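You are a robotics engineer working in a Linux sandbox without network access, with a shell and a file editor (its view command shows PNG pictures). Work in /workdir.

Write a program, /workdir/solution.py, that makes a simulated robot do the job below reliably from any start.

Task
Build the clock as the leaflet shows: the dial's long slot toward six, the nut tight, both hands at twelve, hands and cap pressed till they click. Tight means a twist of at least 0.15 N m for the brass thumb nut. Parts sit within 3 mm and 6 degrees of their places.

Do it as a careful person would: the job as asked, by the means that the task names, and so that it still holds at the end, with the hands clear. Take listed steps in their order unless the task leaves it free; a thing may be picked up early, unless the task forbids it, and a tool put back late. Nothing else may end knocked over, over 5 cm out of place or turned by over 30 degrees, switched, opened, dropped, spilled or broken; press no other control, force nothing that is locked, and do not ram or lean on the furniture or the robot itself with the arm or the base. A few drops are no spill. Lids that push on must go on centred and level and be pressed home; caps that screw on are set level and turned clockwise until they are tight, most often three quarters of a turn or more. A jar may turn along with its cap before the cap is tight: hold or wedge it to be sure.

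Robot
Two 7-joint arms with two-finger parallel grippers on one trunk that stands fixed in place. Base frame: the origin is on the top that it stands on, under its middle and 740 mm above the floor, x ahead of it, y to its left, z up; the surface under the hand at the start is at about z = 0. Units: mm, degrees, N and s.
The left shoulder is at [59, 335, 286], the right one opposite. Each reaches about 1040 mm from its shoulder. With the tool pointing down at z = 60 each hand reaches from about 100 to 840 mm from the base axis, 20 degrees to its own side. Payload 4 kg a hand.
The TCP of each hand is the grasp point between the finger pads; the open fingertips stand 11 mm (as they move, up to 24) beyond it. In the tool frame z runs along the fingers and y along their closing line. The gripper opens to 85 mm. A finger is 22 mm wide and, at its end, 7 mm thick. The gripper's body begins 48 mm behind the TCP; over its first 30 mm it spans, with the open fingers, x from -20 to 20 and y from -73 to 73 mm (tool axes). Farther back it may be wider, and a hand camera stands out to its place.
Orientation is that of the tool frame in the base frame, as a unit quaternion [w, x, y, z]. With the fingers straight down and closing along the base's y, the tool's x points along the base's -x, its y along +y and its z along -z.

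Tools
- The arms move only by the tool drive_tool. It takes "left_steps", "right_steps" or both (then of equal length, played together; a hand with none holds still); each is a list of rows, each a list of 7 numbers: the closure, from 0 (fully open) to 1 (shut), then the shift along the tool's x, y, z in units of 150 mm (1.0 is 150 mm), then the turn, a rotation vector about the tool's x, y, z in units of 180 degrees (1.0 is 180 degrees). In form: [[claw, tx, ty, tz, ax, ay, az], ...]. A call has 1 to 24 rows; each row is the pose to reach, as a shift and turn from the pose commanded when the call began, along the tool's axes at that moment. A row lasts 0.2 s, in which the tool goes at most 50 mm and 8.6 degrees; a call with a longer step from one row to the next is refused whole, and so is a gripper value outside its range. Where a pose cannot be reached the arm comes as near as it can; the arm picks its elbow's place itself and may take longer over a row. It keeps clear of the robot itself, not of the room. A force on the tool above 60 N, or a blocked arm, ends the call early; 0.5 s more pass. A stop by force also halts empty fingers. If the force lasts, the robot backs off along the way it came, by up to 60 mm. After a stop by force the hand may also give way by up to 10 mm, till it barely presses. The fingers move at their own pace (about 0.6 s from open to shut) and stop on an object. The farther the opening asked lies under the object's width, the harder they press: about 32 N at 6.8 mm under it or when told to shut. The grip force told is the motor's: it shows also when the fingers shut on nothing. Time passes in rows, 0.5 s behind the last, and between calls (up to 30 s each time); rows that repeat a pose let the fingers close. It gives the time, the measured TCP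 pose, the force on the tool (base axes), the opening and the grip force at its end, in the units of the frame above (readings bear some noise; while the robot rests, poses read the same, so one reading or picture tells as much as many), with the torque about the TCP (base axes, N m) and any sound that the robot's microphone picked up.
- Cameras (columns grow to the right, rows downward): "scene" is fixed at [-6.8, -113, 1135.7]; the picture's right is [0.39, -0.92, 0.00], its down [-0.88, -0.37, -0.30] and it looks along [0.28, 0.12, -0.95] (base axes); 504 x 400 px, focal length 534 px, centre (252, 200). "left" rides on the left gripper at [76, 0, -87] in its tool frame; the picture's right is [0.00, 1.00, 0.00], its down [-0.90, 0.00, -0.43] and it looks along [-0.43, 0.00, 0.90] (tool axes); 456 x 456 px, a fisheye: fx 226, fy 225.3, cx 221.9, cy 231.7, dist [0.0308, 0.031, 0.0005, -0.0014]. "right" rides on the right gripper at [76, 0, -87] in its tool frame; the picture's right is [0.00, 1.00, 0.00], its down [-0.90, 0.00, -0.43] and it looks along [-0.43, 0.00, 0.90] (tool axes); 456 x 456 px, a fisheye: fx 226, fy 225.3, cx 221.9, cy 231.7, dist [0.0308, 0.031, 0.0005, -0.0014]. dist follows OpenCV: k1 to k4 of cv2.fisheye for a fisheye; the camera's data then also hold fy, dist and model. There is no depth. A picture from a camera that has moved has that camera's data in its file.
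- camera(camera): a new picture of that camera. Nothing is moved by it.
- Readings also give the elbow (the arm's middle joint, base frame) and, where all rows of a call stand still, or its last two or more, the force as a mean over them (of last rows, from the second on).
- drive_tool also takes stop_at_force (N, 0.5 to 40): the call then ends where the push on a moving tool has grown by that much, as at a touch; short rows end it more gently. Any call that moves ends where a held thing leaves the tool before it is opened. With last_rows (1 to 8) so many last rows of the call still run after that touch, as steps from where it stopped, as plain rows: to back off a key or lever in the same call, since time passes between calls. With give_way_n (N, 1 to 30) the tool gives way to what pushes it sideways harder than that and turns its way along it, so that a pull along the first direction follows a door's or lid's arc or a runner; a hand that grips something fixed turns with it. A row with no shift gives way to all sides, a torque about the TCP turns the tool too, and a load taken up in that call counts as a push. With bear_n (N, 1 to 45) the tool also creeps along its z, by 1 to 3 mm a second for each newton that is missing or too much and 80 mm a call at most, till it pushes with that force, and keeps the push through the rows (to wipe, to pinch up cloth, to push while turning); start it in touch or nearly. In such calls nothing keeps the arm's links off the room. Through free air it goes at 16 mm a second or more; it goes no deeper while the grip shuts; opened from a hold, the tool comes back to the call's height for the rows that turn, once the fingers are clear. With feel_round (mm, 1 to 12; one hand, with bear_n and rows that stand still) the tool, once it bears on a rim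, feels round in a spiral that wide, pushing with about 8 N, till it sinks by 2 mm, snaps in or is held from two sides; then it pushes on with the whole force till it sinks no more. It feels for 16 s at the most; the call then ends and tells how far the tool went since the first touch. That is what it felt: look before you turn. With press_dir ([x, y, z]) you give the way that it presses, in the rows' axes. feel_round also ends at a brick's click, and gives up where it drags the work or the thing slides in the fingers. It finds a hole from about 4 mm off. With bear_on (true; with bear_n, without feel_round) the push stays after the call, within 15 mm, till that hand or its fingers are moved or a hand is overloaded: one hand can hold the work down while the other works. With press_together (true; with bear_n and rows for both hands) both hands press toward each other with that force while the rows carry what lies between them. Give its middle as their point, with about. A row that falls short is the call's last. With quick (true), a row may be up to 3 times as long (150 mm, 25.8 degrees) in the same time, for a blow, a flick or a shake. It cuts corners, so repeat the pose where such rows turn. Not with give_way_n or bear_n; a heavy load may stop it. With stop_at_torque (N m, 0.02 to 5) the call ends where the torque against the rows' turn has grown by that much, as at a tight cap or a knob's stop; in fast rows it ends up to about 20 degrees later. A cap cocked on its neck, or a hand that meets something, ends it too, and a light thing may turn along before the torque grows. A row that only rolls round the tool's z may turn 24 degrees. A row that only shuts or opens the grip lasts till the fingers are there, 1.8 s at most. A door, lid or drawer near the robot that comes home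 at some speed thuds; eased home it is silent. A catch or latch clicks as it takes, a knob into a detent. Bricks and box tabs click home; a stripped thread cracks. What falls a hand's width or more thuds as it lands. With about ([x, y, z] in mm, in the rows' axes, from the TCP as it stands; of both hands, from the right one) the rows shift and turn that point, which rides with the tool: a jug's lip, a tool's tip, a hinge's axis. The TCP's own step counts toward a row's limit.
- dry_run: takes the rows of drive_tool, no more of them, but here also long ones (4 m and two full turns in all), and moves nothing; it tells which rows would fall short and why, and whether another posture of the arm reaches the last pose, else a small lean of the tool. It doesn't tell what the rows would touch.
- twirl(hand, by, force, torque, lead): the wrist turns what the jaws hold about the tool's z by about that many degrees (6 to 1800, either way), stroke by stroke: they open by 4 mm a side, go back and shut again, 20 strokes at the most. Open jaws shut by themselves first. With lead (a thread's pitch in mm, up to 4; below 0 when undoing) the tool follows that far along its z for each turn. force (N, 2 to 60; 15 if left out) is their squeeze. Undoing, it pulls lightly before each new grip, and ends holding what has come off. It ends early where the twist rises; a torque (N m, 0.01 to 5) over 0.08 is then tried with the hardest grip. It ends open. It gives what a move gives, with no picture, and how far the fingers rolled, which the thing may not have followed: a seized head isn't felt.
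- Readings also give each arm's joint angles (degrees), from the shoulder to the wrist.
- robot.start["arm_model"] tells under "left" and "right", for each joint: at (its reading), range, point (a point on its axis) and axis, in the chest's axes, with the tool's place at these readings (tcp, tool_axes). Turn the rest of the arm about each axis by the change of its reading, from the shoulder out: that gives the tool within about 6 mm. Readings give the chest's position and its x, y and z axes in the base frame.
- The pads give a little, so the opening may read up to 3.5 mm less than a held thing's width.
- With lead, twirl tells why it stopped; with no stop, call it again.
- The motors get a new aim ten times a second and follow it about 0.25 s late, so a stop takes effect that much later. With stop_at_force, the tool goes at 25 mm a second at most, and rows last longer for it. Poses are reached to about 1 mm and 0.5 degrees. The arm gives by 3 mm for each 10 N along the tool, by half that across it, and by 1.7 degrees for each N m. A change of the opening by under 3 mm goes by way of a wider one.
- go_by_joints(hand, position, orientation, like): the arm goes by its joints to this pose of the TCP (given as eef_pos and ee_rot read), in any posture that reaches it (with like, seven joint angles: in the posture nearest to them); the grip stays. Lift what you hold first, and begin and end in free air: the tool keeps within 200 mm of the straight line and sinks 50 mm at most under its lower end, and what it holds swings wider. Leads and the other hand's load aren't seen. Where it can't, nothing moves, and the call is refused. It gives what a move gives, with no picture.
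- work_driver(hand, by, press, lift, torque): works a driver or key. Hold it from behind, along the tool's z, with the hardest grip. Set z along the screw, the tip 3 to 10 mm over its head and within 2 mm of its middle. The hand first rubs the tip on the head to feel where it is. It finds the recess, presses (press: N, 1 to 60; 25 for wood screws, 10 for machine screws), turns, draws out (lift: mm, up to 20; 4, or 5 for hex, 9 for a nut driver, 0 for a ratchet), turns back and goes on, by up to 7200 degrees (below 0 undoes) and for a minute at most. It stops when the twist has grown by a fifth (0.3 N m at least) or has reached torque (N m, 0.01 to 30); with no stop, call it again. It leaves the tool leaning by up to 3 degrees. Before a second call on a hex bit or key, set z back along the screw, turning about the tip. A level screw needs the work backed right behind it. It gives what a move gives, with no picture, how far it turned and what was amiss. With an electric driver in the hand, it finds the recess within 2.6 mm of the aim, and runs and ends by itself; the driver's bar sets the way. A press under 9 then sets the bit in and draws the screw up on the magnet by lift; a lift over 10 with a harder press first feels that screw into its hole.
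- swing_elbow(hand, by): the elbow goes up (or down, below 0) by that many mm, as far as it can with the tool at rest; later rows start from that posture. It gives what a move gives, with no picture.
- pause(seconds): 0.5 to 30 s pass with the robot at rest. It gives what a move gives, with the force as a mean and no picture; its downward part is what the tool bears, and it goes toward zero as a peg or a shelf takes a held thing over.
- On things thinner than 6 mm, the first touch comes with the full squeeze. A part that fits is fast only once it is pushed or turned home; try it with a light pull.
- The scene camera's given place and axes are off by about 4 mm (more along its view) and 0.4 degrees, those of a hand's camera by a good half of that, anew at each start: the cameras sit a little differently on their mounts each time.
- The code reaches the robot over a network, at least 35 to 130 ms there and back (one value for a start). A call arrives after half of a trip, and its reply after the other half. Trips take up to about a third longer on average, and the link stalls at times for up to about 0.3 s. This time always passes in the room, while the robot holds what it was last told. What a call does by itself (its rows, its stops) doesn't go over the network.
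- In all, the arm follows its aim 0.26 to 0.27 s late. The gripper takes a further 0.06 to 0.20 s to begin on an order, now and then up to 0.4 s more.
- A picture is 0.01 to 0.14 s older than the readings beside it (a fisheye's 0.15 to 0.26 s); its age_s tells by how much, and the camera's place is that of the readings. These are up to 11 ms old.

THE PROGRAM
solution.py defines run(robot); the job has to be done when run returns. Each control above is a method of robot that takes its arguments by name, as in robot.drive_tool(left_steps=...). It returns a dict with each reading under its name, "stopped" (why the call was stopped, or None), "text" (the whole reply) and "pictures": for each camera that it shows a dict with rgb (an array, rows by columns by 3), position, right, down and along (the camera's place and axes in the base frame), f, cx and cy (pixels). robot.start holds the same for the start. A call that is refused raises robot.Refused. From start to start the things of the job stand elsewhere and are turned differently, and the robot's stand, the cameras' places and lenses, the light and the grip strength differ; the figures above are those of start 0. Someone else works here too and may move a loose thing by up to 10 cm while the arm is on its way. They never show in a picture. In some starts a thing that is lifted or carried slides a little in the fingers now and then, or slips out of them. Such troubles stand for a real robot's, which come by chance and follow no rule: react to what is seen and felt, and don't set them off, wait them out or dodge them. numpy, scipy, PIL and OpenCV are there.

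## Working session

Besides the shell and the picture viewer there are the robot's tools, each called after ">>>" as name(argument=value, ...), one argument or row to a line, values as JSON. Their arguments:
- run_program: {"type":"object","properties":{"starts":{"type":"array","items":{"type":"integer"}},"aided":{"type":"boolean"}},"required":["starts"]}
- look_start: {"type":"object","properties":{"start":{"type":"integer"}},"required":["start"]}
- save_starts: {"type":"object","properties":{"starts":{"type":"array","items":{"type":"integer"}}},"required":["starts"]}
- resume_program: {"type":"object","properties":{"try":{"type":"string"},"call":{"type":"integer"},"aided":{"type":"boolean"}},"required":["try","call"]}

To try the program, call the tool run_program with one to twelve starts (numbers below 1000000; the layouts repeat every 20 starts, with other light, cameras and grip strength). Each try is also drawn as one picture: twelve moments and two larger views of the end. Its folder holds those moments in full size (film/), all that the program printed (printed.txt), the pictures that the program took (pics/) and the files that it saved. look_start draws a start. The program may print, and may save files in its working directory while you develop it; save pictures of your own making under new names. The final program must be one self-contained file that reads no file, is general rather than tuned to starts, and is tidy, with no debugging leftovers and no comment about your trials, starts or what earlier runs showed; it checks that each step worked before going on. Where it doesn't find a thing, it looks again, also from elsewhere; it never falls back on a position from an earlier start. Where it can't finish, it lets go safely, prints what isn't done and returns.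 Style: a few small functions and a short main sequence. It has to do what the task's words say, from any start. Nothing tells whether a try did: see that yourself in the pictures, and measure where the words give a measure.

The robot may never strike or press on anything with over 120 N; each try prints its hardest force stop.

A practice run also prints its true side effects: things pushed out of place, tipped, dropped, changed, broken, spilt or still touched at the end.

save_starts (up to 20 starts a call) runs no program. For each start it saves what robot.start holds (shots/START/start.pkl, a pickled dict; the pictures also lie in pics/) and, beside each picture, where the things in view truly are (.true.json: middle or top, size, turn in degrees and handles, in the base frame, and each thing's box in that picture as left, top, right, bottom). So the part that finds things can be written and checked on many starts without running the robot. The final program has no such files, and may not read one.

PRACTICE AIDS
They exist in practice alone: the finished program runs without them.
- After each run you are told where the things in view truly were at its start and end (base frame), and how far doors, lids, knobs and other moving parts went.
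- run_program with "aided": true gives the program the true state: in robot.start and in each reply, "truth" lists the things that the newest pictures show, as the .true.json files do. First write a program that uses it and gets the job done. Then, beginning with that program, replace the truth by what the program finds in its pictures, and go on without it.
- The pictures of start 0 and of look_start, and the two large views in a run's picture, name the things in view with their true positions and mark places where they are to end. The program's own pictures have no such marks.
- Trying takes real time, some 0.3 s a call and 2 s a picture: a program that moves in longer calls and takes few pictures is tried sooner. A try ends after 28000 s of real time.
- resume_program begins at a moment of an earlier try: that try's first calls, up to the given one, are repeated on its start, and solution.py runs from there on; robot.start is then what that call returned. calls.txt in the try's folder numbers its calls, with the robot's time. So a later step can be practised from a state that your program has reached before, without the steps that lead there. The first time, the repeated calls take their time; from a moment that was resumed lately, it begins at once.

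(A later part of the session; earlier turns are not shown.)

>>> run_program(
  starts=[0,1,2,3,4,5,6,7,8,9],
  aided=true,
)

```text
start 0: the program ran to its end; ended at 56 s after 20 calls; force stops 0; side effects: none; picture: runs/006_start0/film.png
truly, at the start (base frame, mm): oak clock back middle [266.0, -74.0, 33.0], turned -98.0 degrees; orange glass bead middle [374.0, 392.0, 10.0], turned -69.0 degrees; green glass bead middle [417.0, 334.0, 10.0], turned 152.0 degrees; green glass bead middle [120.0, 146.0, 10.0], turned 112.0 degrees; blue glass bead middle [445.0, 139.0, 19.0], turned -90.0 degrees; green glass bead middle [209.0, 229.0, 10.0], turned 162.0 degrees; green glass bead middle [486.0, 57.0, 10.0], turned 160.0 degrees; blue glass bead middle [387.0, 271.0, 19.0], turned -90.0 degrees; green glass bead middle [208.0, 138.0, 10.0], turned 48.0 degrees; green glass bead middle [307.0, 329.0, 10.0], turned -13.0 degrees; blue glass bead middle [193.0, 288.0, 10.0], turned 42.0 degrees; green glass bead middle [247.0, 332.0, 10.0], turned 88.0 degrees; green glass bead middle [288.0, 391.0, 10.0], turned 4.0 degrees; sand dollar dial middle [413.0, -395.0, 38.0], turned -90.0 degrees; brass thumb nut middle [429.0, -253.0, 17.0], turned 113.0 degrees; short hour hand middle [363.0, -539.0, 3.0], turned 39.0 degrees
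truly, at the end (base frame, mm): oak clock back middle [266.0, -74.0, 33.0], turned -98.0 degrees; orange glass bead middle [374.0, 392.0, 10.0], turned -69.0 degrees; green glass bead middle [417.0, 334.0, 10.0], turned 152.0 degrees; green glass bead middle [120.0, 146.0, 10.0], turned 112.0 degrees; blue glass bead middle [445.0, 139.0, 19.0], turned -90.0 degrees; green glass bead middle [209.0, 229.0, 10.0], turned 162.0 degrees; green glass bead middle [486.0, 57.0, 10.0], turned 160.0 degrees; blue glass bead middle [387.0, 271.0, 19.0], turned -90.0 degrees; green glass bead middle [208.0, 138.0, 10.0], turned 48.0 degrees; green glass bead middle [307.0, 329.0, 10.0], turned -13.0 degrees; blue glass bead middle [193.0, 288.0, 10.0], turned 42.0 degrees; green glass bead middle [247.0, 332.0, 10.0], turned 88.0 degrees; green glass bead middle [288.0, 391.0, 10.0], turned 4.0 degrees; sand dollar dial middle [413.0, -395.0, 38.0], turned -90.0 degrees; brass thumb nut middle [429.0, -253.0, 17.0], turned 113.0 degrees; short hour hand middle [363.0, -539.0, 3.0], turned 39.0 degrees

start 1: the program ran to its end; ended at 54 s after 20 calls; force stops 0; side effects: none; picture: runs/006_start1/film.png
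truly, at the start (base frame, mm): oak clock back middle [364.0, -130.0, 33.0], turned -90.0 degrees; orange glass bead middle [281.0, 268.0, 10.0], turned -90.0 degrees; green glass bead middle [386.0, 330.0, 10.0], turned -101.0 degrees; green glass bead middle [502.0, 50.0, 10.0], turned 97.0 degrees; blue glass bead middle [290.0, 22.0, 10.0], turned 100.0 degrees; green glass bead middle [445.0, 299.0, 10.0], turned -24.0 degrees; green glass bead middle [487.0, 228.0, 10.0], turned -174.0 degrees; blue glass bead middle [493.0, 127.0, 10.0], turned 166.0 degrees; green glass bead middle [189.0, 117.0, 10.0], turned -33.0 degrees; green glass bead middle [398.0, 23.0, 10.0], turned 55.0 degrees; blue glass bead middle [332.0, 310.0, 10.0], turned -69.0 degrees; green glass bead middle [228.0, 144.0, 10.0], turned -100.0 degrees; green glass bead middle [260.0, 349.0, 10.0], turned 73.0 degrees; sand dollar dial middle [395.0, -438.0, 38.0], turned -92.0 degrees; brass thumb nut middle [368.0, -314.0, 17.0], turned -153.0 degrees; short hour hand middle [229.0, -595.0, 3.0], turned -55.0 degrees
truly, at the end (base frame, mm): oak clock back middle [364.0, -130.0, 33.0], turned -90.0 degrees; orange glass bead middle [281.0, 268.0, 10.0], turned -90.0 degrees; green glass bead middle [386.0, 330.0, 10.0], turned -101.0 degrees; green glass bead middle [502.0, 50.0, 10.0], turned 97.0 degrees; blue glass bead middle [290.0, 22.0, 10.0], turned 100.0 degrees; green glass bead middle [445.0, 299.0, 10.0], turned -24.0 degrees; green glass bead middle [487.0, 228.0, 10.0], turned -174.0 degrees; blue glass bead middle [493.0, 127.0, 10.0], turned 166.0 degrees; green glass bead middle [189.0, 117.0, 10.0], turned -33.0 degrees; green glass bead middle [398.0, 23.0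, 10.0], turned 55.0 degrees; blue glass bead middle [332.0, 310.0, 10.0], turned -69.0 degrees; green glass bead middle [228.0, 144.0, 10.0], turned -100.0 degrees; green glass bead middle [260.0, 349.0, 10.0], turned 73.0 degrees; sand dollar dial middle [395.0, -438.0, 38.0], turned -92.0 degrees; brass thumb nut middle [368.0, -314.0, 17.0], turned -153.0 degrees; short hour hand middle [229.0, -595.0, 3.0], turned -55.0 degrees

start 2: the program ran to its end; ended at 54 s after 18 calls; force stops 0; side effects: none; picture: runs/006_start2/film.png
truly, at the start (base frame, mm): oak clock back middle [281.0, -96.0, 33.0], turned 95.0 degrees; orange glass bead middle [117.0, 194.0, 10.0], turned 146.0 degrees; green glass bead middle [313.0, 79.0, 10.0], turned 105.0 degrees; green glass bead middle [240.0, 331.0, 10.0], turned 58.0 degrees; blue glass bead middle [187.0, 78.0, 9.0], turned 173.0 degrees; green glass bead middle [406.0, 87.0, 10.0], turned -146.0 degrees; green glass bead middle [167.0, 146.0, 10.0], turned -88.0 degrees; blue glass bead middle [395.0, 371.0, 10.0], turned 89.0 degrees; green glass bead middle [368.0, 333.0, 10.0], turned -171.0 degrees; green glass bead middle [198.0, 329.0, 10.0], turned -37.0 degrees; blue glass bead middle [324.0, 350.0, 10.0], turned 169.0 degrees; green glass bead middle [165.0, 283.0, 10.0], turned 154.0 degrees; green glass bead middle [365.0, 68.0, 10.0], turned -3.0 degrees; sand dollar dial middle [363.0, -395.0, 38.0], turned -90.0 degrees; brass thumb nut middle [301.0, -296.0, 17.0], turned -28.0 degrees; short hour hand middle [239.0, -445.0, 15.0], turned 93.0 degrees
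truly, at the end (base frame, mm): oak clock back middle [281.0, -96.0, 33.0], turned 95.0 degrees; orange glass bead middle [117.0, 194.0, 10.0], turned 146.0 degrees; green glass bead middle [313.0, 79.0, 10.0], turned 105.0 degrees; green glass bead middle [240.0, 331.0, 10.0], turned 58.0 degrees; blue glass bead middle [187.0, 78.0, 9.0], turned 173.0 degrees; green glass bead middle [406.0, 87.0, 10.0], turned -146.0 degrees; green glass bead middle [167.0, 146.0, 10.0], turned -88.0 degrees; blue glass bead middle [395.0, 371.0, 10.0], turned 89.0 degrees; green glass bead middle [368.0, 333.0, 10.0], turned -171.0 degrees; green glass bead middle [198.0, 329.0, 10.0], turned -37.0 degrees; blue glass bead middle [324.0, 350.0, 10.0], turned 169.0 degrees; green glass bead middle [165.0, 283.0, 10.0], turned 154.0 degrees; green glass bead middle [365.0, 68.0, 10.0], turned -3.0 degrees; sand dollar dial middle [363.0, -395.0, 38.0], turned -90.0 degrees; brass thumb nut middle [301.0, -296.0, 17.0], turned -28.0 degrees; short hour hand middle [239.0, -445.0, 15.0], turned 93.0 degrees
no ik [np.float64(183.0), np.float64(-505.0), 220]

start 3: the program ran to its end; ended at 54 s after 20 calls; force stops 0; side effects: none; picture: runs/006_start3/film.png
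truly, at the start (base frame, mm): oak clock back middle [364.0, -130.0, 33.0], turned -90.0 degrees; orange glass bead middle [285.0, 20.0, 10.0], turned 171.0 degrees; green glass bead middle [211.0, 302.0, 10.0], turned 0.0 degrees; green glass bead middle [402.0, 289.0, 10.0], turned -163.0 degrees; blue glass bead middle [298.0, 297.0, 10.0], turned -129.0 degrees; green glass bead middle [493.0, 83.0, 10.0], turned 169.0 degrees; green glass bead middle [482.0, 46.0, 10.0], turned -18.0 degrees; blue glass bead middle [387.0, 155.0, 19.0], turned 113.0 degrees; green glass bead middle [139.0, 97.0, 10.0], turned -29.0 degrees; green glass bead middle [347.0, 309.0, 10.0], turned 102.0 degrees; blue glass bead middle [430.0, 39.0, 10.0], turned 26.0 degrees; green glass bead middle [175.0, -102.0, 10.0], turned 9.0 degrees; green glass bead middle [178.0, -36.0, 10.0], turned -46.0 degrees; sand dollar dial middle [415.0, -437.0, 38.0], turned -89.0 degrees; brass thumb nut middle [354.0, -319.0, 17.0], turned 67.0 degrees; short hour hand middle [140.0, -456.0, 3.0], turned -47.0 degrees
truly, at the end (base frame, mm): oak clock back middle [364.0, -130.0, 33.0], turned -90.0 degrees; orange glass bead middle [285.0, 20.0, 10.0], turned 171.0 degrees; green glass bead middle [211.0, 302.0, 10.0], turned 0.0 degrees; green glass bead middle [402.0, 289.0, 10.0], turned -163.0 degrees; blue glass bead middle [298.0, 297.0, 10.0], turned -129.0 degrees; green glass bead middle [493.0, 83.0, 10.0], turned 169.0 degrees; green glass bead middle [482.0, 46.0, 10.0], turned -18.0 degrees; blue glass bead middle [387.0, 155.0, 19.0], turned 113.0 degrees; green glass bead middle [139.0, 97.0, 10.0], turned -29.0 degrees; green glass bead middle [347.0, 309.0, 10.0],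 turned 102.0 degrees; blue glass bead middle [430.0, 39.0, 10.0], turned 26.0 degrees; green glass bead middle [175.0, -102.0, 10.0], turned 9.0 degrees; green glass bead middle [178.0, -36.0, 10.0], turned -46.0 degrees; sand dollar dial middle [415.0, -437.0, 38.0], turned -89.0 degrees; brass thumb nut middle [354.0, -319.0, 17.0], turned 67.0 degrees; short hour hand middle [140.0, -456.0, 3.0], turned -47.0 degrees

start 4: the program ran to its end; ended at 50 s after 18 calls; force stops 0; side effects: none; picture: runs/006_start4/film.png
truly, at the start (base frame, mm): oak clock back middle [314.0, -80.0, 33.0], turned -90.0 degrees; orange glass bead middle [138.0, 174.0, 10.0], turned 95.0 degrees; green glass bead middle [182.0, 75.0, 10.0], turned 146.0 degrees; green glass bead middle [95.0, -120.0, 10.0], turned 4.0 degrees; blue glass bead middle [169.0, 180.0, 9.0], turned 97.0 degrees; green glass bead middle [358.0, 74.0, 10.0], turned -65.0 degrees; green glass bead middle [138.0, 301.0, 10.0], turned 138.0 degrees; blue glass bead middle [359.0, 382.0, 10.0], turned -68.0 degrees; green glass bead middle [240.0, 331.0, 10.0], turned -124.0 degrees; green glass bead middle [299.0, 330.0, 10.0], turned -84.0 degrees; blue glass bead middle [144.0, 246.0, 10.0], turned 47.0 degrees; green glass bead middle [427.0, 73.0, 10.0], turned 118.0 degrees; green glass bead middle [115.0, 91.0, 10.0], turned 14.0 degrees; sand dollar dial middle [370.0, -376.0, 38.0], turned -90.0 degrees; brass thumb nut middle [323.0, -263.0, 17.0], turned -112.0 degrees; short hour hand middle [194.0, -511.0, 3.0], turned 99.0 degrees
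truly, at the end (base frame, mm): oak clock back middle [314.0, -80.0, 33.0], turned -90.0 degrees; orange glass bead middle [138.0, 174.0, 10.0], turned 95.0 degrees; green glass bead middle [182.0, 75.0, 10.0], turned 146.0 degrees; green glass bead middle [95.0, -120.0, 10.0], turned 4.0 degrees; blue glass bead middle [169.0, 180.0, 9.0], turned 97.0 degrees; green glass bead middle [358.0, 74.0, 10.0], turned -65.0 degrees; green glass bead middle [138.0, 301.0, 10.0], turned 138.0 degrees; blue glass bead middle [359.0, 382.0, 10.0], turned -68.0 degrees; green glass bead middle [240.0, 331.0, 10.0], turned -124.0 degrees; green glass bead middle [299.0, 330.0, 10.0], turned -84.0 degrees; blue glass bead middle [144.0, 246.0, 10.0], turned 47.0 degrees; green glass bead middle [427.0, 73.0, 10.0], turned 118.0 degrees; green glass bead middle [115.0, 91.0, 10.0], turned 14.0 degrees; sand dollar dial middle [370.0, -376.0, 38.0], turned -90.0 degrees; brass thumb nut middle [323.0, -263.0, 17.0], turned -112.0 degrees; short hour hand middle [194.0, -511.0, 3.0], turned 99.0 degrees
no ik [np.float64(190.0), np.float64(-486.0), 220]

start 5: the program ran to its end; ended at 38 s after 18 calls; force stops 0; side effects: none; picture: runs/006_start5/film.png
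truly, at the start (base frame, mm): oak clock back middle [314.0, -46.0, 33.0], turned -90.0 degrees; orange glass bead middle [141.0, 257.0, 10.0], turned 162.0 degrees; green glass bead middle [266.0, 383.0, 10.0], turned 86.0 degrees; green glass bead middle [152.0, 307.0, 10.0], turned -87.0 degrees; blue glass bead middle [468.0, 160.0, 9.0], turned -109.0 degrees; green glass bead middle [154.0, 373.0, 10.0], turned -138.0 degrees; green glass bead middle [362.0, 442.0, 10.0], turned 63.0 degrees; blue glass bead middle [417.0, 398.0, 10.0], turned 68.0 degrees; green glass bead middle [369.0, 387.0, 10.0], turned -175.0 degrees; green glass bead middle [141.0, 136.0, 10.0], turned -57.0 degrees; blue glass bead middle [275.0, 120.0, 10.0], turned 93.0 degrees; green glass bead middle [146.0, 73.0, 10.0], turned -81.0 degrees; green glass bead middle [159.0, 198.0, 10.0], turned -90.0 degrees; sand dollar dial middle [363.0, -345.0, 38.0], turned -90.0 degrees; brass thumb nut middle [292.0, -259.0, 17.0], turned 22.0 degrees; short hour hand middle [250.0, -396.0, 15.0], turned -164.0 degrees
truly, at the end (base frame, mm): oak clock back middle [314.0, -46.0, 33.0], turned -90.0 degrees; orange glass bead middle [141.0, 257.0, 10.0], turned 162.0 degrees; green glass bead middle [266.0, 383.0, 10.0], turned 86.0 degrees; green glass bead middle [152.0, 307.0, 10.0], turned -87.0 degrees; blue glass bead middle [468.0, 160.0, 9.0], turned -109.0 degrees; green glass bead middle [154.0, 373.0, 10.0], turned -138.0 degrees; green glass bead middle [362.0, 442.0, 10.0], turned 63.0 degrees; blue glass bead middle [417.0, 398.0, 10.0], turned 68.0 degrees; green glass bead middle [369.0, 387.0, 10.0], turned -175.0 degrees; green glass bead middle [141.0, 136.0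, 10.0], turned -57.0 degrees; blue glass bead middle [275.0, 120.0, 10.0], turned 93.0 degrees; green glass bead middle [146.0, 73.0, 10.0], turned -81.0 degrees; green glass bead middle [159.0, 198.0, 10.0], turned -90.0 degrees; sand dollar dial middle [363.0, -345.0, 38.0], turned -90.0 degrees; brass thumb nut middle [292.0, -259.0, 17.0], turned 22.0 degrees; short hour hand middle [250.0, -396.0, 15.0], turned -164.0 degrees
no ik [np.float64(183.0), np.float64(-455.0), 220]

start 6: the program ran to its end; ended at 56 s after 18 calls; force stops 0; side effects: none; picture: runs/006_start6/film.png
truly, at the start (base frame, mm): oak clock back middle [264.0, -130.0, 33.0], turned -90.0 degrees; orange glass bead middle [97.0, 171.0, 10.0], turned 165.0 degrees; green glass bead middle [347.0, 292.0, 10.0], turned 4.0 degrees; green glass bead middle [88.0, 222.0, 10.0], turned -158.0 degrees; blue glass bead middle [310.0, 25.0, 10.0], turned 37.0 degrees; green glass bead middle [76.0, 52.0, 10.0], turned -1.0 degrees; green glass bead middle [82.0, 102.0, 10.0], turned 142.0 degrees; blue glass bead middle [125.0, 127.0, 10.0], turned -165.0 degrees; green glass bead middle [169.0, 298.0, 10.0], turned 178.0 degrees; green glass bead middle [172.0, 222.0, 19.0], turned 104.0 degrees; blue glass bead middle [93.0, -144.0, 10.0], turned 79.0 degrees; green glass bead middle [-27.0, 224.0, 10.0], turned -145.0 degrees; green glass bead middle [396.0, 152.0, 10.0], turned -177.0 degrees; sand dollar dial middle [313.0, -445.0, 38.0], turned -90.0 degrees; brass thumb nut middle [369.0, -288.0, 11.0], turned 69.0 degrees; short hour hand middle [134.0, -567.0, 3.0], turned -139.0 degrees
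truly, at the end (base frame, mm): oak clock back middle [264.0, -130.0, 33.0], turned -90.0 degrees; orange glass bead middle [97.0, 171.0, 10.0], turned 165.0 degrees; green glass bead middle [347.0, 292.0, 10.0], turned 4.0 degrees; green glass bead middle [88.0, 222.0, 10.0], turned -158.0 degrees; blue glass bead middle [310.0, 25.0, 10.0], turned 37.0 degrees; green glass bead middle [76.0, 52.0, 10.0], turned -1.0 degrees; green glass bead middle [82.0, 102.0, 10.0], turned 142.0 degrees; blue glass bead middle [125.0, 127.0, 10.0], turned -165.0 degrees; green glass bead middle [169.0, 298.0, 10.0], turned 178.0 degrees; green glass bead middle [172.0, 222.0, 19.0], turned 104.0 degrees; blue glass bead middle [93.0, -144.0, 10.0], turned 79.0 degrees; green glass bead middle [-27.0, 224.0, 10.0], turned -145.0 degrees; green glass bead middle [396.0, 152.0, 10.0], turned -177.0 degrees; sand dollar dial middle [313.0, -445.0, 38.0], turned -90.0 degrees; brass thumb nut middle [369.0, -288.0, 11.0], turned 69.0 degrees; short hour hand middle [134.0, -567.0, 3.0], turned -139.0 degrees
no ik [np.float64(133.0), np.float64(-555.0), 220]

start 7: the program ran to its end; ended at 43 s after 20 calls; force stops 0; side effects: none; picture: runs/006_start7/film.png
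truly, at the start (base frame, mm): oak clock back middle [364.0, -180.0, 33.0], turned -90.0 degrees; orange glass bead middle [399.0, 226.0, 10.0], turned -86.0 degrees; green glass bead middle [494.0, 242.0, 10.0], turned -143.0 degrees; green glass bead middle [453.0, 278.0, 10.0], turned 84.0 degrees; blue glass bead middle [202.0, -20.0, 10.0], turned -146.0 degrees; green glass bead middle [183.0, -169.0, 10.0], turned -50.0 degrees; green glass bead middle [309.0, -32.0, 10.0], turned -99.0 degrees; blue glass bead middle [254.0, 214.0, 10.0], turned -176.0 degrees; green glass bead middle [245.0, -21.0, 10.0], turned -105.0 degrees; green glass bead middle [188.0, 58.0, 10.0], turned 102.0 degrees; blue glass bead middle [362.0, 289.0, 10.0], turned 75.0 degrees; green glass bead middle [286.0, 252.0, 10.0], turned -129.0 degrees; green glass bead middle [183.0, -85.0, 10.0], turned 84.0 degrees; sand dollar dial middle [413.0, -495.0, 38.0], turned -90.0 degrees; brass thumb nut middle [472.0, -376.0, 17.0], turned -45.0 degrees; short hour hand middle [308.0, -595.0, 15.0], turned 180.0 degrees
truly, at the end (base frame, mm): oak clock back middle [364.0, -180.0, 33.0], turned -90.0 degrees; orange glass bead middle [399.0, 226.0, 10.0], turned -86.0 degrees; green glass bead middle [494.0, 242.0, 10.0], turned -143.0 degrees; green glass bead middle [453.0, 278.0, 10.0], turned 84.0 degrees; blue glass bead middle [202.0, -20.0, 10.0], turned -146.0 degrees; green glass bead middle [183.0, -169.0, 10.0], turned -50.0 degrees; green glass bead middle [309.0, -32.0, 10.0], turned -99.0 degrees; blue glass bead middle [254.0, 214.0, 10.0], turned -176.0 degrees; green glass bead middle [245.0, -21.0, 10.0], turned -105.0 degrees; green glass bead middle [188.0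, 58.0, 10.0], turned 102.0 degrees; blue glass bead middle [362.0, 289.0, 10.0], turned 75.0 degrees; green glass bead middle [286.0, 252.0, 10.0], turned -129.0 degrees; green glass bead middle [183.0, -85.0, 10.0], turned 84.0 degrees; sand dollar dial middle [413.0, -495.0, 38.0], turned -90.0 degrees; brass thumb nut middle [472.0, -376.0, 17.0], turned -45.0 degrees; short hour hand middle [308.0, -595.0, 15.0], turned 180.0 degrees

start 8: the program ran to its end; ended at 57 s after 18 calls; force stops 0; side effects: none; picture: runs/006_start8/film.png
truly, at the start (base frame, mm): oak clock back middle [261.0, -144.0, 33.0], turned -93.0 degrees; orange glass bead middle [239.0, 284.0, 9.0], turned 172.0 degrees; green glass bead middle [289.0, 283.0, 10.0], turned -111.0 degrees; green glass bead middle [270.0, 20.0, 9.0], turned -166.0 degrees; blue glass bead middle [406.0, 249.0, 9.0], turned 72.0 degrees; green glass bead middle [129.0, 226.0, 10.0], turned -9.0 degrees; green glass bead middle [-17.0, 175.0, 10.0], turned -58.0 degrees; blue glass bead middle [202.0, 21.0, 9.0], turned 170.0 degrees; green glass bead middle [275.0, 331.0, 10.0], turned 162.0 degrees; green glass bead middle [79.0, 72.0, 10.0], turned 172.0 degrees; blue glass bead middle [178.0, 337.0, 10.0], turned 9.0 degrees; green glass bead middle [155.0, 289.0, 10.0], turned 178.0 degrees; green glass bead middle [106.0, 17.0, 10.0], turned 3.0 degrees; sand dollar dial middle [313.0, -445.0, 38.0], turned -90.0 degrees; brass thumb nut middle [307.0, -353.0, 17.0], turned -4.0 degrees; short hour hand middle [196.0, -580.0, 3.0], turned -61.0 degrees
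truly, at the end (base frame, mm): oak clock back middle [261.0, -144.0, 33.0], turned -93.0 degrees; orange glass bead middle [239.0, 284.0, 9.0], turned 172.0 degrees; green glass bead middle [289.0, 283.0, 10.0], turned -111.0 degrees; green glass bead middle [270.0, 20.0, 9.0], turned -166.0 degrees; blue glass bead middle [406.0, 249.0, 9.0], turned 72.0 degrees; green glass bead middle [129.0, 226.0, 10.0], turned -9.0 degrees; green glass bead middle [-17.0, 175.0, 10.0], turned -58.0 degrees; blue glass bead middle [202.0, 21.0, 9.0], turned 170.0 degrees; green glass bead middle [275.0, 331.0, 10.0], turned 162.0 degrees; green glass bead middle [79.0, 72.0, 10.0], turned 172.0 degrees; blue glass bead middle [178.0, 337.0, 10.0], turned 9.0 degrees; green glass bead middle [155.0, 289.0, 10.0], turned 178.0 degrees; green glass bead middle [106.0, 17.0, 10.0], turned 3.0 degrees; sand dollar dial middle [313.0, -445.0, 38.0], turned -90.0 degrees; brass thumb nut middle [307.0, -353.0, 17.0], turned -4.0 degrees; short hour hand middle [196.0, -580.0, 3.0], turned -61.0 degrees
no ik [np.float64(133.0), np.float64(-555.0), 220]

start 9: the program ran to its end; ended at 56 s after 20 calls; force stops 0; side effects: none; picture: runs/006_start9/film.png
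truly, at the start (base frame, mm): oak clock back middle [364.0, -130.0, 33.0], turned -90.0 degrees; orange glass bead middle [197.0, 205.0, 10.0], turned -125.0 degrees; green glass bead middle [442.0, 46.0, 10.0], turned 55.0 degrees; green glass bead middle [176.0, -165.0, 10.0], turned -58.0 degrees; blue glass bead middle [254.0, 22.0, 10.0], turned -102.0 degrees; green glass bead middle [255.0, 278.0, 10.0], turned -17.0 degrees; green glass bead middle [167.0, 60.0, 10.0], turned -149.0 degrees; blue glass bead middle [351.0, 298.0, 10.0], turned 30.0 degrees; green glass bead middle [205.0, 90.0, 10.0], turned -179.0 degrees; green glass bead middle [482.0, 318.0, 10.0], turned 87.0 degrees; blue glass bead middle [298.0, 345.0, 10.0], turned -173.0 degrees; green glass bead middle [386.0, 34.0, 10.0], turned 80.0 degrees; green glass bead middle [412.0, 294.0, 10.0], turned 113.0 degrees; sand dollar dial middle [410.0, -460.0, 38.0], turned -93.0 degrees; brass thumb nut middle [383.0, -369.0, 17.0], turned 38.0 degrees; short hour hand middle [279.0, -488.0, 15.0], turned 171.0 degrees
truly, at the end (base frame, mm): oak clock back middle [364.0, -130.0, 33.0], turned -90.0 degrees; orange glass bead middle [197.0, 205.0, 10.0], turned -125.0 degrees; green glass bead middle [442.0, 46.0, 10.0], turned 55.0 degrees; green glass bead middle [176.0, -165.0, 10.0], turned -58.0 degrees; blue glass bead middle [254.0, 22.0, 10.0], turned -102.0 degrees; green glass bead middle [255.0, 278.0, 10.0], turned -17.0 degrees; green glass bead middle [167.0, 60.0, 10.0], turned -149.0 degrees; blue glass bead middle [351.0, 298.0, 10.0], turned 30.0 degrees; green glass bead middle [205.0, 90.0, 10.0], turned -179.0 degrees; green glass bead middle [482.0, 318.0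, 10.0], turned 87.0 degrees; blue glass bead middle [298.0, 345.0, 10.0], turned -173.0 degrees; green glass bead middle [386.0, 34.0, 10.0], turned 80.0 degrees; green glass bead middle [412.0, 294.0, 10.0], turned 113.0 degrees; sand dollar dial middle [410.0, -460.0, 38.0], turned -93.0 degrees; brass thumb nut middle [383.0, -369.0, 17.0], turned 38.0 degrees; short hour hand middle [279.0, -488.0, 15.0], turned 171.0 degrees
```

>>> run_program(
  starts=[10,11,12,13,14,15,16,17,18,19],
  aided=true,
)

```text
start 10: the program ran to its end; ended at 40 s after 20 calls; force stops 0; side effects: none; picture: runs/007_start10/film.png
truly, at the start (base frame, mm): oak clock back middle [364.0, -30.0, 33.0], turned -90.0 degrees; orange glass bead middle [253.0, 413.0, 10.0], turned -21.0 degrees; green glass bead middle [204.0, 263.0, 10.0], turned 106.0 degrees; green glass bead middle [206.0, 202.0, 9.0], turned -84.0 degrees; blue glass bead middle [396.0, 446.0, 10.0], turned -92.0 degrees; green glass bead middle [293.0, 380.0, 10.0], turned 147.0 degrees; green glass bead middle [203.0, 360.0, 10.0], turned -159.0 degrees; blue glass bead middle [194.0, 312.0, 10.0], turned -87.0 degrees; green glass bead middle [362.0, 383.0, 10.0], turned 98.0 degrees; green glass bead middle [191.0, 22.0, 10.0], turned 171.0 degrees; blue glass bead middle [440.0, 402.0, 10.0], turned 75.0 degrees; green glass bead middle [183.0, -80.0, 10.0], turned 114.0 degrees; green glass bead middle [142.0, 197.0, 10.0], turned 74.0 degrees; sand dollar dial middle [418.0, -337.0, 38.0], turned -87.0 degrees; brass thumb nut middle [450.0, -232.0, 17.0], turned -170.0 degrees; short hour hand middle [170.0, -414.0, 3.0], turned -165.0 degrees
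truly, at the end (base frame, mm): oak clock back middle [364.0, -30.0, 33.0], turned -90.0 degrees; orange glass bead middle [253.0, 413.0, 10.0], turned -21.0 degrees; green glass bead middle [204.0, 263.0, 10.0], turned 106.0 degrees; green glass bead middle [206.0, 202.0, 9.0], turned -84.0 degrees; blue glass bead middle [396.0, 446.0, 10.0], turned -92.0 degrees; green glass bead middle [293.0, 380.0, 10.0], turned 147.0 degrees; green glass bead middle [203.0, 360.0, 10.0], turned -159.0 degrees; blue glass bead middle [194.0, 312.0, 10.0], turned -87.0 degrees; green glass bead middle [362.0, 383.0, 10.0], turned 98.0 degrees; green glass bead middle [191.0, 22.0, 10.0], turned 171.0 degrees; blue glass bead middle [440.0, 402.0, 10.0], turned 75.0 degrees; green glass bead middle [183.0, -80.0, 10.0], turned 114.0 degrees; green glass bead middle [142.0, 197.0, 10.0], turned 74.0 degrees; sand dollar dial middle [418.0, -337.0, 38.0], turned -87.0 degrees; brass thumb nut middle [450.0, -232.0, 17.0], turned -170.0 degrees; short hour hand middle [170.0, -414.0, 3.0], turned -165.0 degrees

start 11: the program ran to its end; ended at 52 s after 20 calls; force stops 0; side effects: none; picture: runs/007_start11/film.png
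truly, at the start (base frame, mm): oak clock back middle [364.0, -80.0, 33.0], turned -90.0 degrees; orange glass bead middle [402.0, 68.0, 10.0], turned 1.0 degrees; green glass bead middle [364.0, 70.0, 10.0], turned 140.0 degrees; green glass bead middle [323.0, 317.0, 10.0], turned 179.0 degrees; blue glass bead middle [490.0, 365.0, 10.0], turned -179.0 degrees; green glass bead middle [243.0, 94.0, 10.0], turned -166.0 degrees; green glass bead middle [389.0, 392.0, 10.0], turned -113.0 degrees; blue glass bead middle [119.0, 248.0, 10.0], turned -75.0 degrees; green glass bead middle [277.0, 347.0, 10.0], turned 145.0 degrees; green glass bead middle [494.0, 230.0, 10.0], turned -159.0 degrees; blue glass bead middle [207.0, 248.0, 10.0], turned 107.0 degrees; green glass bead middle [496.0, 162.0, 10.0], turned -142.0 degrees; green glass bead middle [185.0, 20.0, 10.0], turned 18.0 degrees; sand dollar dial middle [408.0, -387.0, 38.0], turned -88.0 degrees; brass thumb nut middle [462.0, -287.0, 17.0], turned -55.0 degrees; short hour hand middle [320.0, -562.0, 3.0], turned 86.0 degrees
truly, at the end (base frame, mm): oak clock back middle [364.0, -80.0, 33.0], turned -90.0 degrees; orange glass bead middle [402.0, 68.0, 10.0], turned 1.0 degrees; green glass bead middle [364.0, 70.0, 10.0], turned 140.0 degrees; green glass bead middle [323.0, 317.0, 10.0], turned 179.0 degrees; blue glass bead middle [490.0, 365.0, 10.0], turned -179.0 degrees; green glass bead middle [243.0, 94.0, 10.0], turned -166.0 degrees; green glass bead middle [389.0, 392.0, 10.0], turned -113.0 degrees; blue glass bead middle [119.0, 248.0, 10.0], turned -75.0 degrees; green glass bead middle [277.0, 347.0, 10.0], turned 145.0 degrees; green glass bead middle [494.0, 230.0, 10.0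], turned -159.0 degrees; blue glass bead middle [207.0, 248.0, 10.0], turned 107.0 degrees; green glass bead middle [496.0, 162.0, 10.0], turned -142.0 degrees; green glass bead middle [185.0, 20.0, 10.0], turned 18.0 degrees; sand dollar dial middle [408.0, -387.0, 38.0], turned -88.0 degrees; brass thumb nut middle [462.0, -287.0, 17.0], turned -55.0 degrees; short hour hand middle [320.0, -562.0, 3.0], turned 86.0 degrees

start 12: the program ran to its end; ended at 53 s after 20 calls; force stops 0; side effects: none; picture: runs/007_start12/film.png
truly, at the start (base frame, mm): oak clock back middle [367.0, -25.0, 33.0], turned -90.0 degrees; orange glass bead middle [237.0, 141.0, 10.0], turned 28.0 degrees; green glass bead middle [492.0, 232.0, 10.0], turned -75.0 degrees; green glass bead middle [271.0, 189.0, 19.0], turned -90.0 degrees; blue glass bead middle [261.0, 374.0, 10.0], turned 149.0 degrees; green glass bead middle [190.0, 36.0, 10.0], turned -173.0 degrees; green glass bead middle [188.0, 116.0, 10.0], turned 144.0 degrees; blue glass bead middle [202.0, 335.0, 10.0], turned 88.0 degrees; green glass bead middle [331.0, 395.0, 10.0], turned 177.0 degrees; green glass bead middle [392.0, 381.0, 10.0], turned -139.0 degrees; blue glass bead middle [176.0, 210.0, 10.0], turned 74.0 degrees; green glass bead middle [193.0, 262.0, 10.0], turned 126.0 degrees; green glass bead middle [147.0, -83.0, 10.0], turned -90.0 degrees; sand dollar dial middle [413.0, -345.0, 38.0], turned -90.0 degrees; brass thumb nut middle [400.0, -189.0, 12.0], turned -172.0 degrees; short hour hand middle [351.0, -478.0, 3.0], turned 68.0 degrees
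truly, at the end (base frame, mm): oak clock back middle [367.0, -25.0, 33.0], turned -90.0 degrees; orange glass bead middle [237.0, 141.0, 10.0], turned 28.0 degrees; green glass bead middle [492.0, 232.0, 10.0], turned -75.0 degrees; green glass bead middle [271.0, 189.0, 19.0], turned -90.0 degrees; blue glass bead middle [261.0, 374.0, 10.0], turned 149.0 degrees; green glass bead middle [190.0, 36.0, 10.0], turned -173.0 degrees; green glass bead middle [188.0, 116.0, 10.0], turned 144.0 degrees; blue glass bead middle [202.0, 335.0, 10.0], turned 88.0 degrees; green glass bead middle [331.0, 395.0, 10.0], turned 177.0 degrees; green glass bead middle [392.0, 381.0, 10.0], turned -139.0 degrees; blue glass bead middle [176.0, 210.0, 10.0], turned 74.0 degrees; green glass bead middle [193.0, 262.0, 10.0], turned 126.0 degrees; green glass bead middle [147.0, -83.0, 10.0], turned -90.0 degrees; sand dollar dial middle [413.0, -345.0, 38.0], turned -90.0 degrees; brass thumb nut middle [400.0, -189.0, 12.0], turned -172.0 degrees; short hour hand middle [351.0, -478.0, 3.0], turned 68.0 degrees

start 13: the program ran to its end; ended at 53 s after 20 calls; force stops 0; side effects: none; picture: runs/007_start13/film.png
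truly, at the start (base frame, mm): oak clock back middle [364.0, -130.0, 33.0], turned -90.0 degrees; orange glass bead middle [196.0, 101.0, 10.0], turned 31.0 degrees; green glass bead middle [428.0, 287.0, 10.0], turned -39.0 degrees; green glass bead middle [297.0, 21.0, 10.0], turned 76.0 degrees; blue glass bead middle [178.0, -65.0, 10.0], turned -172.0 degrees; green glass bead middle [185.0, 49.0, 10.0], turned -157.0 degrees; green glass bead middle [187.0, 191.0, 10.0], turned -127.0 degrees; blue glass bead middle [151.0, 121.0, 10.0], turned -113.0 degrees; green glass bead middle [189.0, -3.0, 10.0], turned -86.0 degrees; green glass bead middle [491.0, 213.0, 10.0], turned -65.0 degrees; blue glass bead middle [237.0, 41.0, 10.0], turned -48.0 degrees; green glass bead middle [344.0, 281.0, 10.0], turned -157.0 degrees; green glass bead middle [206.0, 244.0, 10.0], turned 77.0 degrees; sand dollar dial middle [413.0, -445.0, 38.0], turned -90.0 degrees; brass thumb nut middle [478.0, -335.0, 17.0], turned -3.0 degrees; short hour hand middle [283.0, -528.0, 15.0], turned 148.0 degrees
truly, at the end (base frame, mm): oak clock back middle [364.0, -130.0, 33.0], turned -90.0 degrees; orange glass bead middle [196.0, 101.0, 10.0], turned 31.0 degrees; green glass bead middle [428.0, 287.0, 10.0], turned -39.0 degrees; green glass bead middle [297.0, 21.0, 10.0], turned 76.0 degrees; blue glass bead middle [178.0, -65.0, 10.0], turned -172.0 degrees; green glass bead middle [185.0, 49.0, 10.0], turned -157.0 degrees; green glass bead middle [187.0, 191.0, 10.0], turned -127.0 degrees; blue glass bead middle [151.0, 121.0, 10.0], turned -113.0 degrees; green glass bead middle [189.0, -3.0, 10.0], turned -86.0 degrees; green glass bead middle [491.0, 213.0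, 10.0], turned -65.0 degrees; blue glass bead middle [237.0, 41.0, 10.0], turned -48.0 degrees; green glass bead middle [344.0, 281.0, 10.0], turned -157.0 degrees; green glass bead middle [206.0, 244.0, 10.0], turned 77.0 degrees; sand dollar dial middle [413.0, -445.0, 38.0], turned -90.0 degrees; brass thumb nut middle [478.0, -335.0, 17.0], turned -3.0 degrees; short hour hand middle [283.0, -528.0, 15.0], turned 148.0 degrees

start 14: the program ran to its end; ended at 44 s after 20 calls; force stops 0; side effects: none; picture: runs/007_start14/film.png
truly, at the start (base frame, mm): oak clock back middle [364.0, -130.0, 33.0], turned -90.0 degrees; orange glass bead middle [193.0, 267.0, 10.0], turned 32.0 degrees; green glass bead middle [355.0, 25.0, 10.0], turned 34.0 degrees; green glass bead middle [226.0, 23.0, 10.0], turned -3.0 degrees; blue glass bead middle [414.0, 281.0, 10.0], turned -48.0 degrees; green glass bead middle [218.0, 201.0, 10.0], turned -91.0 degrees; green glass bead middle [187.0, 118.0, 10.0], turned 38.0 degrees; blue glass bead middle [336.0, 287.0, 10.0], turned 140.0 degrees; green glass bead middle [492.0, 242.0, 10.0], turned -48.0 degrees; green glass bead middle [465.0, 32.0, 9.0], turned -179.0 degrees; blue glass bead middle [198.0, -81.0, 10.0], turned -104.0 degrees; green glass bead middle [127.0, 18.0, 10.0], turned 129.0 degrees; green glass bead middle [259.0, 282.0, 10.0], turned 81.0 degrees; sand dollar dial middle [414.0, -441.0, 38.0], turned -90.0 degrees; brass thumb nut middle [459.0, -316.0, 17.0], turned 9.0 degrees; short hour hand middle [85.0, -480.0, 3.0], turned 54.0 degrees
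truly, at the end (base frame, mm): oak clock back middle [364.0, -130.0, 33.0], turned -90.0 degrees; orange glass bead middle [193.0, 267.0, 10.0], turned 32.0 degrees; green glass bead middle [355.0, 25.0, 10.0], turned 34.0 degrees; green glass bead middle [226.0, 23.0, 10.0], turned -3.0 degrees; blue glass bead middle [414.0, 281.0, 10.0], turned -48.0 degrees; green glass bead middle [218.0, 201.0, 10.0], turned -91.0 degrees; green glass bead middle [187.0, 118.0, 10.0], turned 38.0 degrees; blue glass bead middle [336.0, 287.0, 10.0], turned 140.0 degrees; green glass bead middle [492.0, 242.0, 10.0], turned -48.0 degrees; green glass bead middle [465.0, 32.0, 9.0], turned -179.0 degrees; blue glass bead middle [198.0, -81.0, 10.0], turned -104.0 degrees; green glass bead middle [127.0, 18.0, 10.0], turned 129.0 degrees; green glass bead middle [259.0, 282.0, 10.0], turned 81.0 degrees; sand dollar dial middle [414.0, -441.0, 38.0], turned -90.0 degrees; brass thumb nut middle [459.0, -316.0, 17.0], turned 9.0 degrees; short hour hand middle [85.0, -480.0, 3.0], turned 54.0 degrees

start 15: the program ran to its end; ended at 41 s after 20 calls; force stops 0; side effects: none; picture: runs/007_start15/film.png
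truly, at the start (base frame, mm): oak clock back middle [364.0, -230.0, 33.0], turned -90.0 degrees; orange glass bead middle [513.0, -40.0, 9.0], turned 64.0 degrees; green glass bead middle [445.0, 227.0, 10.0], turned -81.0 degrees; green glass bead middle [254.0, -74.0, 10.0], turned -102.0 degrees; blue glass bead middle [190.0, 54.0, 10.0], turned -18.0 degrees; green glass bead middle [303.0, 236.0, 10.0], turned 166.0 degrees; green glass bead middle [412.0, -72.0, 10.0], turned 140.0 degrees; blue glass bead middle [463.0, -73.0, 10.0], turned 72.0 degrees; green glass bead middle [52.0, 93.0, 10.0], turned 59.0 degrees; green glass bead middle [490.0, 20.0, 10.0], turned -148.0 degrees; blue glass bead middle [212.0, 197.0, 10.0], turned -13.0 degrees; green glass bead middle [352.0, 165.0, 10.0], turned -31.0 degrees; green glass bead middle [139.0, -259.0, 10.0], turned 82.0 degrees; sand dollar dial middle [413.0, -545.0, 38.0], turned -90.0 degrees; brass thumb nut middle [400.0, -389.0, 12.0], turned -172.0 degrees; short hour hand middle [293.0, -656.0, 10.0], turned -178.0 degrees
truly, at the end (base frame, mm): oak clock back middle [364.0, -230.0, 33.0], turned -90.0 degrees; orange glass bead middle [513.0, -40.0, 9.0], turned 64.0 degrees; green glass bead middle [445.0, 227.0, 10.0], turned -81.0 degrees; green glass bead middle [254.0, -74.0, 10.0], turned -102.0 degrees; blue glass bead middle [190.0, 54.0, 10.0], turned -18.0 degrees; green glass bead middle [303.0, 236.0, 10.0], turned 166.0 degrees; green glass bead middle [412.0, -72.0, 10.0], turned 140.0 degrees; blue glass bead middle [463.0, -73.0, 10.0], turned 72.0 degrees; green glass bead middle [52.0, 93.0, 10.0], turned 59.0 degrees; green glass bead middle [490.0, 20.0, 10.0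], turned -148.0 degrees; blue glass bead middle [212.0, 197.0, 10.0], turned -13.0 degrees; green glass bead middle [352.0, 165.0, 10.0], turned -31.0 degrees; green glass bead middle [139.0, -259.0, 10.0], turned 82.0 degrees; sand dollar dial middle [413.0, -545.0, 38.0], turned -90.0 degrees; brass thumb nut middle [400.0, -389.0, 12.0], turned -172.0 degrees; short hour hand middle [293.0, -656.0, 10.0], turned -178.0 degrees

start 16: the program ran to its end; ended at 55 s after 20 calls; force stops 0; side effects: none; picture: runs/007_start16/film.png
truly, at the start (base frame, mm): oak clock back middle [364.0, -30.0, 33.0], turned -90.0 degrees; orange glass bead middle [418.0, 428.0, 10.0], turned 21.0 degrees; green glass bead middle [187.0, 381.0, 10.0], turned -20.0 degrees; green glass bead middle [199.0, 124.0, 10.0], turned 166.0 degrees; blue glass bead middle [326.0, 129.0, 10.0], turned -156.0 degrees; green glass bead middle [161.0, 224.0, 10.0], turned 164.0 degrees; green glass bead middle [256.0, 141.0, 10.0], turned 155.0 degrees; blue glass bead middle [190.0, 325.0, 10.0], turned 68.0 degrees; green glass bead middle [122.0, 179.0, 10.0], turned 101.0 degrees; green glass bead middle [447.0, 190.0, 19.0], turned -39.0 degrees; blue glass bead middle [365.0, 388.0, 10.0], turned -106.0 degrees; green glass bead middle [154.0, 55.0, 10.0], turned 99.0 degrees; green glass bead middle [470.0, 129.0, 10.0], turned -176.0 degrees; sand dollar dial middle [413.0, -345.0, 38.0], turned -90.0 degrees; brass thumb nut middle [425.0, -206.0, 17.0], turned 101.0 degrees; short hour hand middle [231.0, -412.0, 15.0], turned -149.0 degrees
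truly, at the end (base frame, mm): oak clock back middle [364.0, -30.0, 33.0], turned -90.0 degrees; orange glass bead middle [418.0, 428.0, 10.0], turned 21.0 degrees; green glass bead middle [187.0, 381.0, 10.0], turned -20.0 degrees; green glass bead middle [199.0, 124.0, 10.0], turned 166.0 degrees; blue glass bead middle [326.0, 129.0, 10.0], turned -156.0 degrees; green glass bead middle [161.0, 224.0, 10.0], turned 164.0 degrees; green glass bead middle [256.0, 141.0, 10.0], turned 155.0 degrees; blue glass bead middle [190.0, 325.0, 10.0], turned 68.0 degrees; green glass bead middle [122.0, 179.0, 10.0], turned 101.0 degrees; blue glass bead middle [365.0, 388.0, 10.0], turned -106.0 degrees; green glass bead middle [154.0, 55.0, 10.0], turned 99.0 degrees; green glass bead middle [470.0, 129.0, 10.0], turned -176.0 degrees; sand dollar dial middle [413.0, -345.0, 38.0], turned -90.0 degrees; brass thumb nut middle [425.0, -206.0, 17.0], turned 101.0 degrees; short hour hand middle [231.0, -412.0, 15.0], turned -149.0 degrees; long minute hand middle [344.0, -217.0, 15.0], turned 140.0 degrees

start 17: the program ran to its end; ended at 53 s after 20 calls; force stops 0; side effects: none; picture: runs/007_start17/film.png
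truly, at the start (base frame, mm): oak clock back middle [360.0, -146.0, 33.0], turned 86.0 degrees; orange glass bead middle [193.0, 198.0, 10.0], turned 161.0 degrees; green glass bead middle [437.0, 22.0, 10.0], turned 179.0 degrees; green glass bead middle [300.0, 360.0, 10.0], turned -148.0 degrees; blue glass bead middle [445.0, 89.0, 19.0], turned -90.0 degrees; green glass bead middle [227.0, 24.0, 9.0], turned -26.0 degrees; green glass bead middle [246.0, 353.0, 10.0], turned -173.0 degrees; blue glass bead middle [431.0, 285.0, 10.0], turned 77.0 degrees; green glass bead middle [229.0, 209.0, 10.0], turned -12.0 degrees; green glass bead middle [311.0, 290.0, 10.0], turned -57.0 degrees; blue glass bead middle [79.0, 216.0, 10.0], turned -139.0 degrees; green glass bead middle [188.0, 147.0, 10.0], turned -158.0 degrees; green glass bead middle [187.0, 8.0, 10.0], turned -81.0 degrees; sand dollar dial middle [413.0, -445.0, 38.0], turned -90.0 degrees; brass thumb nut middle [453.0, -354.0, 17.0], turned -155.0 degrees; short hour hand middle [207.0, -539.0, 3.0], turned -92.0 degrees
truly, at the end (base frame, mm): oak clock back middle [360.0, -146.0, 33.0], turned 86.0 degrees; orange glass bead middle [193.0, 198.0, 10.0], turned 161.0 degrees; green glass bead middle [437.0, 22.0, 10.0], turned 179.0 degrees; green glass bead middle [300.0, 360.0, 10.0], turned -148.0 degrees; blue glass bead middle [445.0, 89.0, 19.0], turned -90.0 degrees; green glass bead middle [227.0, 24.0, 9.0], turned -26.0 degrees; green glass bead middle [246.0, 353.0, 10.0], turned -173.0 degrees; blue glass bead middle [431.0, 285.0, 10.0], turned 77.0 degrees; green glass bead middle [229.0, 209.0, 10.0], turned -12.0 degrees; green glass bead middle [311.0, 290.0, 10.0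], turned -57.0 degrees; blue glass bead middle [79.0, 216.0, 10.0], turned -139.0 degrees; green glass bead middle [188.0, 147.0, 10.0], turned -158.0 degrees; green glass bead middle [187.0, 8.0, 10.0], turned -81.0 degrees; sand dollar dial middle [413.0, -445.0, 38.0], turned -90.0 degrees; brass thumb nut middle [453.0, -354.0, 17.0], turned -155.0 degrees; short hour hand middle [207.0, -539.0, 3.0], turned -92.0 degrees

start 18: the program ran to its end; ended at 57 s after 20 calls; force stops 0; side effects: none; picture: runs/007_start18/film.png
truly, at the start (base frame, mm): oak clock back middle [364.0, -30.0, 33.0], turned -90.0 degrees; orange glass bead middle [211.0, 333.0, 10.0], turned 99.0 degrees; green glass bead middle [200.0, 240.0, 10.0], turned -179.0 degrees; green glass bead middle [121.0, 10.0, 10.0], turned 141.0 degrees; blue glass bead middle [512.0, 209.0, 9.0], turned -86.0 degrees; green glass bead middle [352.0, 124.0, 10.0], turned 79.0 degrees; green glass bead middle [155.0, 160.0, 10.0], turned 32.0 degrees; blue glass bead middle [148.0, 344.0, 10.0], turned 89.0 degrees; green glass bead middle [299.0, 126.0, 10.0], turned -26.0 degrees; green glass bead middle [308.0, 384.0, 10.0], turned -129.0 degrees; blue glass bead middle [438.0, 125.0, 10.0], turned -38.0 degrees; green glass bead middle [482.0, 137.0, 10.0], turned -145.0 degrees; green glass bead middle [329.0, 255.0, 19.0], turned 116.0 degrees; sand dollar dial middle [414.0, -328.0, 38.0], turned -87.0 degrees; brass thumb nut middle [391.0, -212.0, 17.0], turned -166.0 degrees; short hour hand middle [259.0, -414.0, 15.0], turned -77.0 degrees
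truly, at the end (base frame, mm): oak clock back middle [292.0, -48.0, 33.0], turned -90.0 degrees; orange glass bead middle [211.0, 333.0, 10.0], turned 99.0 degrees; green glass bead middle [200.0, 240.0, 10.0], turned -179.0 degrees; green glass bead middle [121.0, 10.0, 10.0], turned 141.0 degrees; blue glass bead middle [512.0, 209.0, 9.0], turned -86.0 degrees; green glass bead middle [352.0, 124.0, 10.0], turned 79.0 degrees; green glass bead middle [155.0, 160.0, 10.0], turned 32.0 degrees; blue glass bead middle [148.0, 344.0, 10.0], turned 89.0 degrees; green glass bead middle [299.0, 126.0, 10.0], turned -26.0 degrees; green glass bead middle [308.0, 384.0, 10.0], turned -129.0 degrees; blue glass bead middle [438.0, 125.0, 10.0], turned -38.0 degrees; green glass bead middle [482.0, 137.0, 10.0], turned -145.0 degrees; green glass bead middle [329.0, 255.0, 19.0], turned 116.0 degrees; sand dollar dial middle [414.0, -328.0, 38.0], turned -87.0 degrees; brass thumb nut middle [391.0, -212.0, 17.0], turned -166.0 degrees; short hour hand middle [259.0, -414.0, 15.0], turned -77.0 degrees

start 19: the program ran to its end; ended at 54 s after 20 calls; force stops 0; side effects: none; picture: runs/007_start19/film.png
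truly, at the start (base frame, mm): oak clock back middle [364.0, -130.0, 33.0], turned -90.0 degrees; orange glass bead middle [156.0, 144.0, 10.0], turned 137.0 degrees; green glass bead middle [237.0, 280.0, 10.0], turned 56.0 degrees; green glass bead middle [267.0, 320.0, 10.0], turned -2.0 degrees; blue glass bead middle [274.0, 26.0, 10.0], turned 45.0 degrees; green glass bead middle [318.0, 26.0, 10.0], turned 121.0 degrees; green glass bead middle [205.0, 144.0, 10.0], turned -40.0 degrees; blue glass bead middle [473.0, 29.0, 10.0], turned 171.0 degrees; green glass bead middle [432.0, 296.0, 10.0], turned -15.0 degrees; green glass bead middle [365.0, 35.0, 10.0], turned 106.0 degrees; blue glass bead middle [189.0, -104.0, 10.0], turned 115.0 degrees; green glass bead middle [133.0, 65.0, 10.0], turned -95.0 degrees; green glass bead middle [488.0, 274.0, 10.0], turned 161.0 degrees; sand dollar dial middle [413.0, -445.0, 38.0], turned -90.0 degrees; brass thumb nut middle [399.0, -323.0, 17.0], turned 12.0 degrees; short hour hand middle [169.0, -515.0, 3.0], turned 45.0 degrees
truly, at the end (base frame, mm): oak clock back middle [364.0, -130.0, 33.0], turned -90.0 degrees; orange glass bead middle [156.0, 144.0, 10.0], turned 137.0 degrees; green glass bead middle [237.0, 280.0, 10.0], turned 56.0 degrees; green glass bead middle [267.0, 320.0, 10.0], turned -2.0 degrees; blue glass bead middle [274.0, 26.0, 10.0], turned 45.0 degrees; green glass bead middle [318.0, 26.0, 10.0], turned 121.0 degrees; green glass bead middle [205.0, 144.0, 10.0], turned -40.0 degrees; blue glass bead middle [473.0, 29.0, 10.0], turned 171.0 degrees; green glass bead middle [432.0, 296.0, 10.0], turned -15.0 degrees; green glass bead middle [365.0, 35.0, 10.0], turned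 106.0 degrees; blue glass bead middle [189.0, -104.0, 10.0], turned 115.0 degrees; green glass bead middle [133.0, 65.0, 10.0], turned -95.0 degrees; green glass bead middle [488.0, 274.0, 10.0], turned 161.0 degrees; sand dollar dial middle [413.0, -445.0, 38.0], turned -90.0 degrees; brass thumb nut middle [399.0, -323.0, 17.0], turned 12.0 degrees; short hour hand middle [169.0, -515.0, 3.0], turned 45.0 degrees
```

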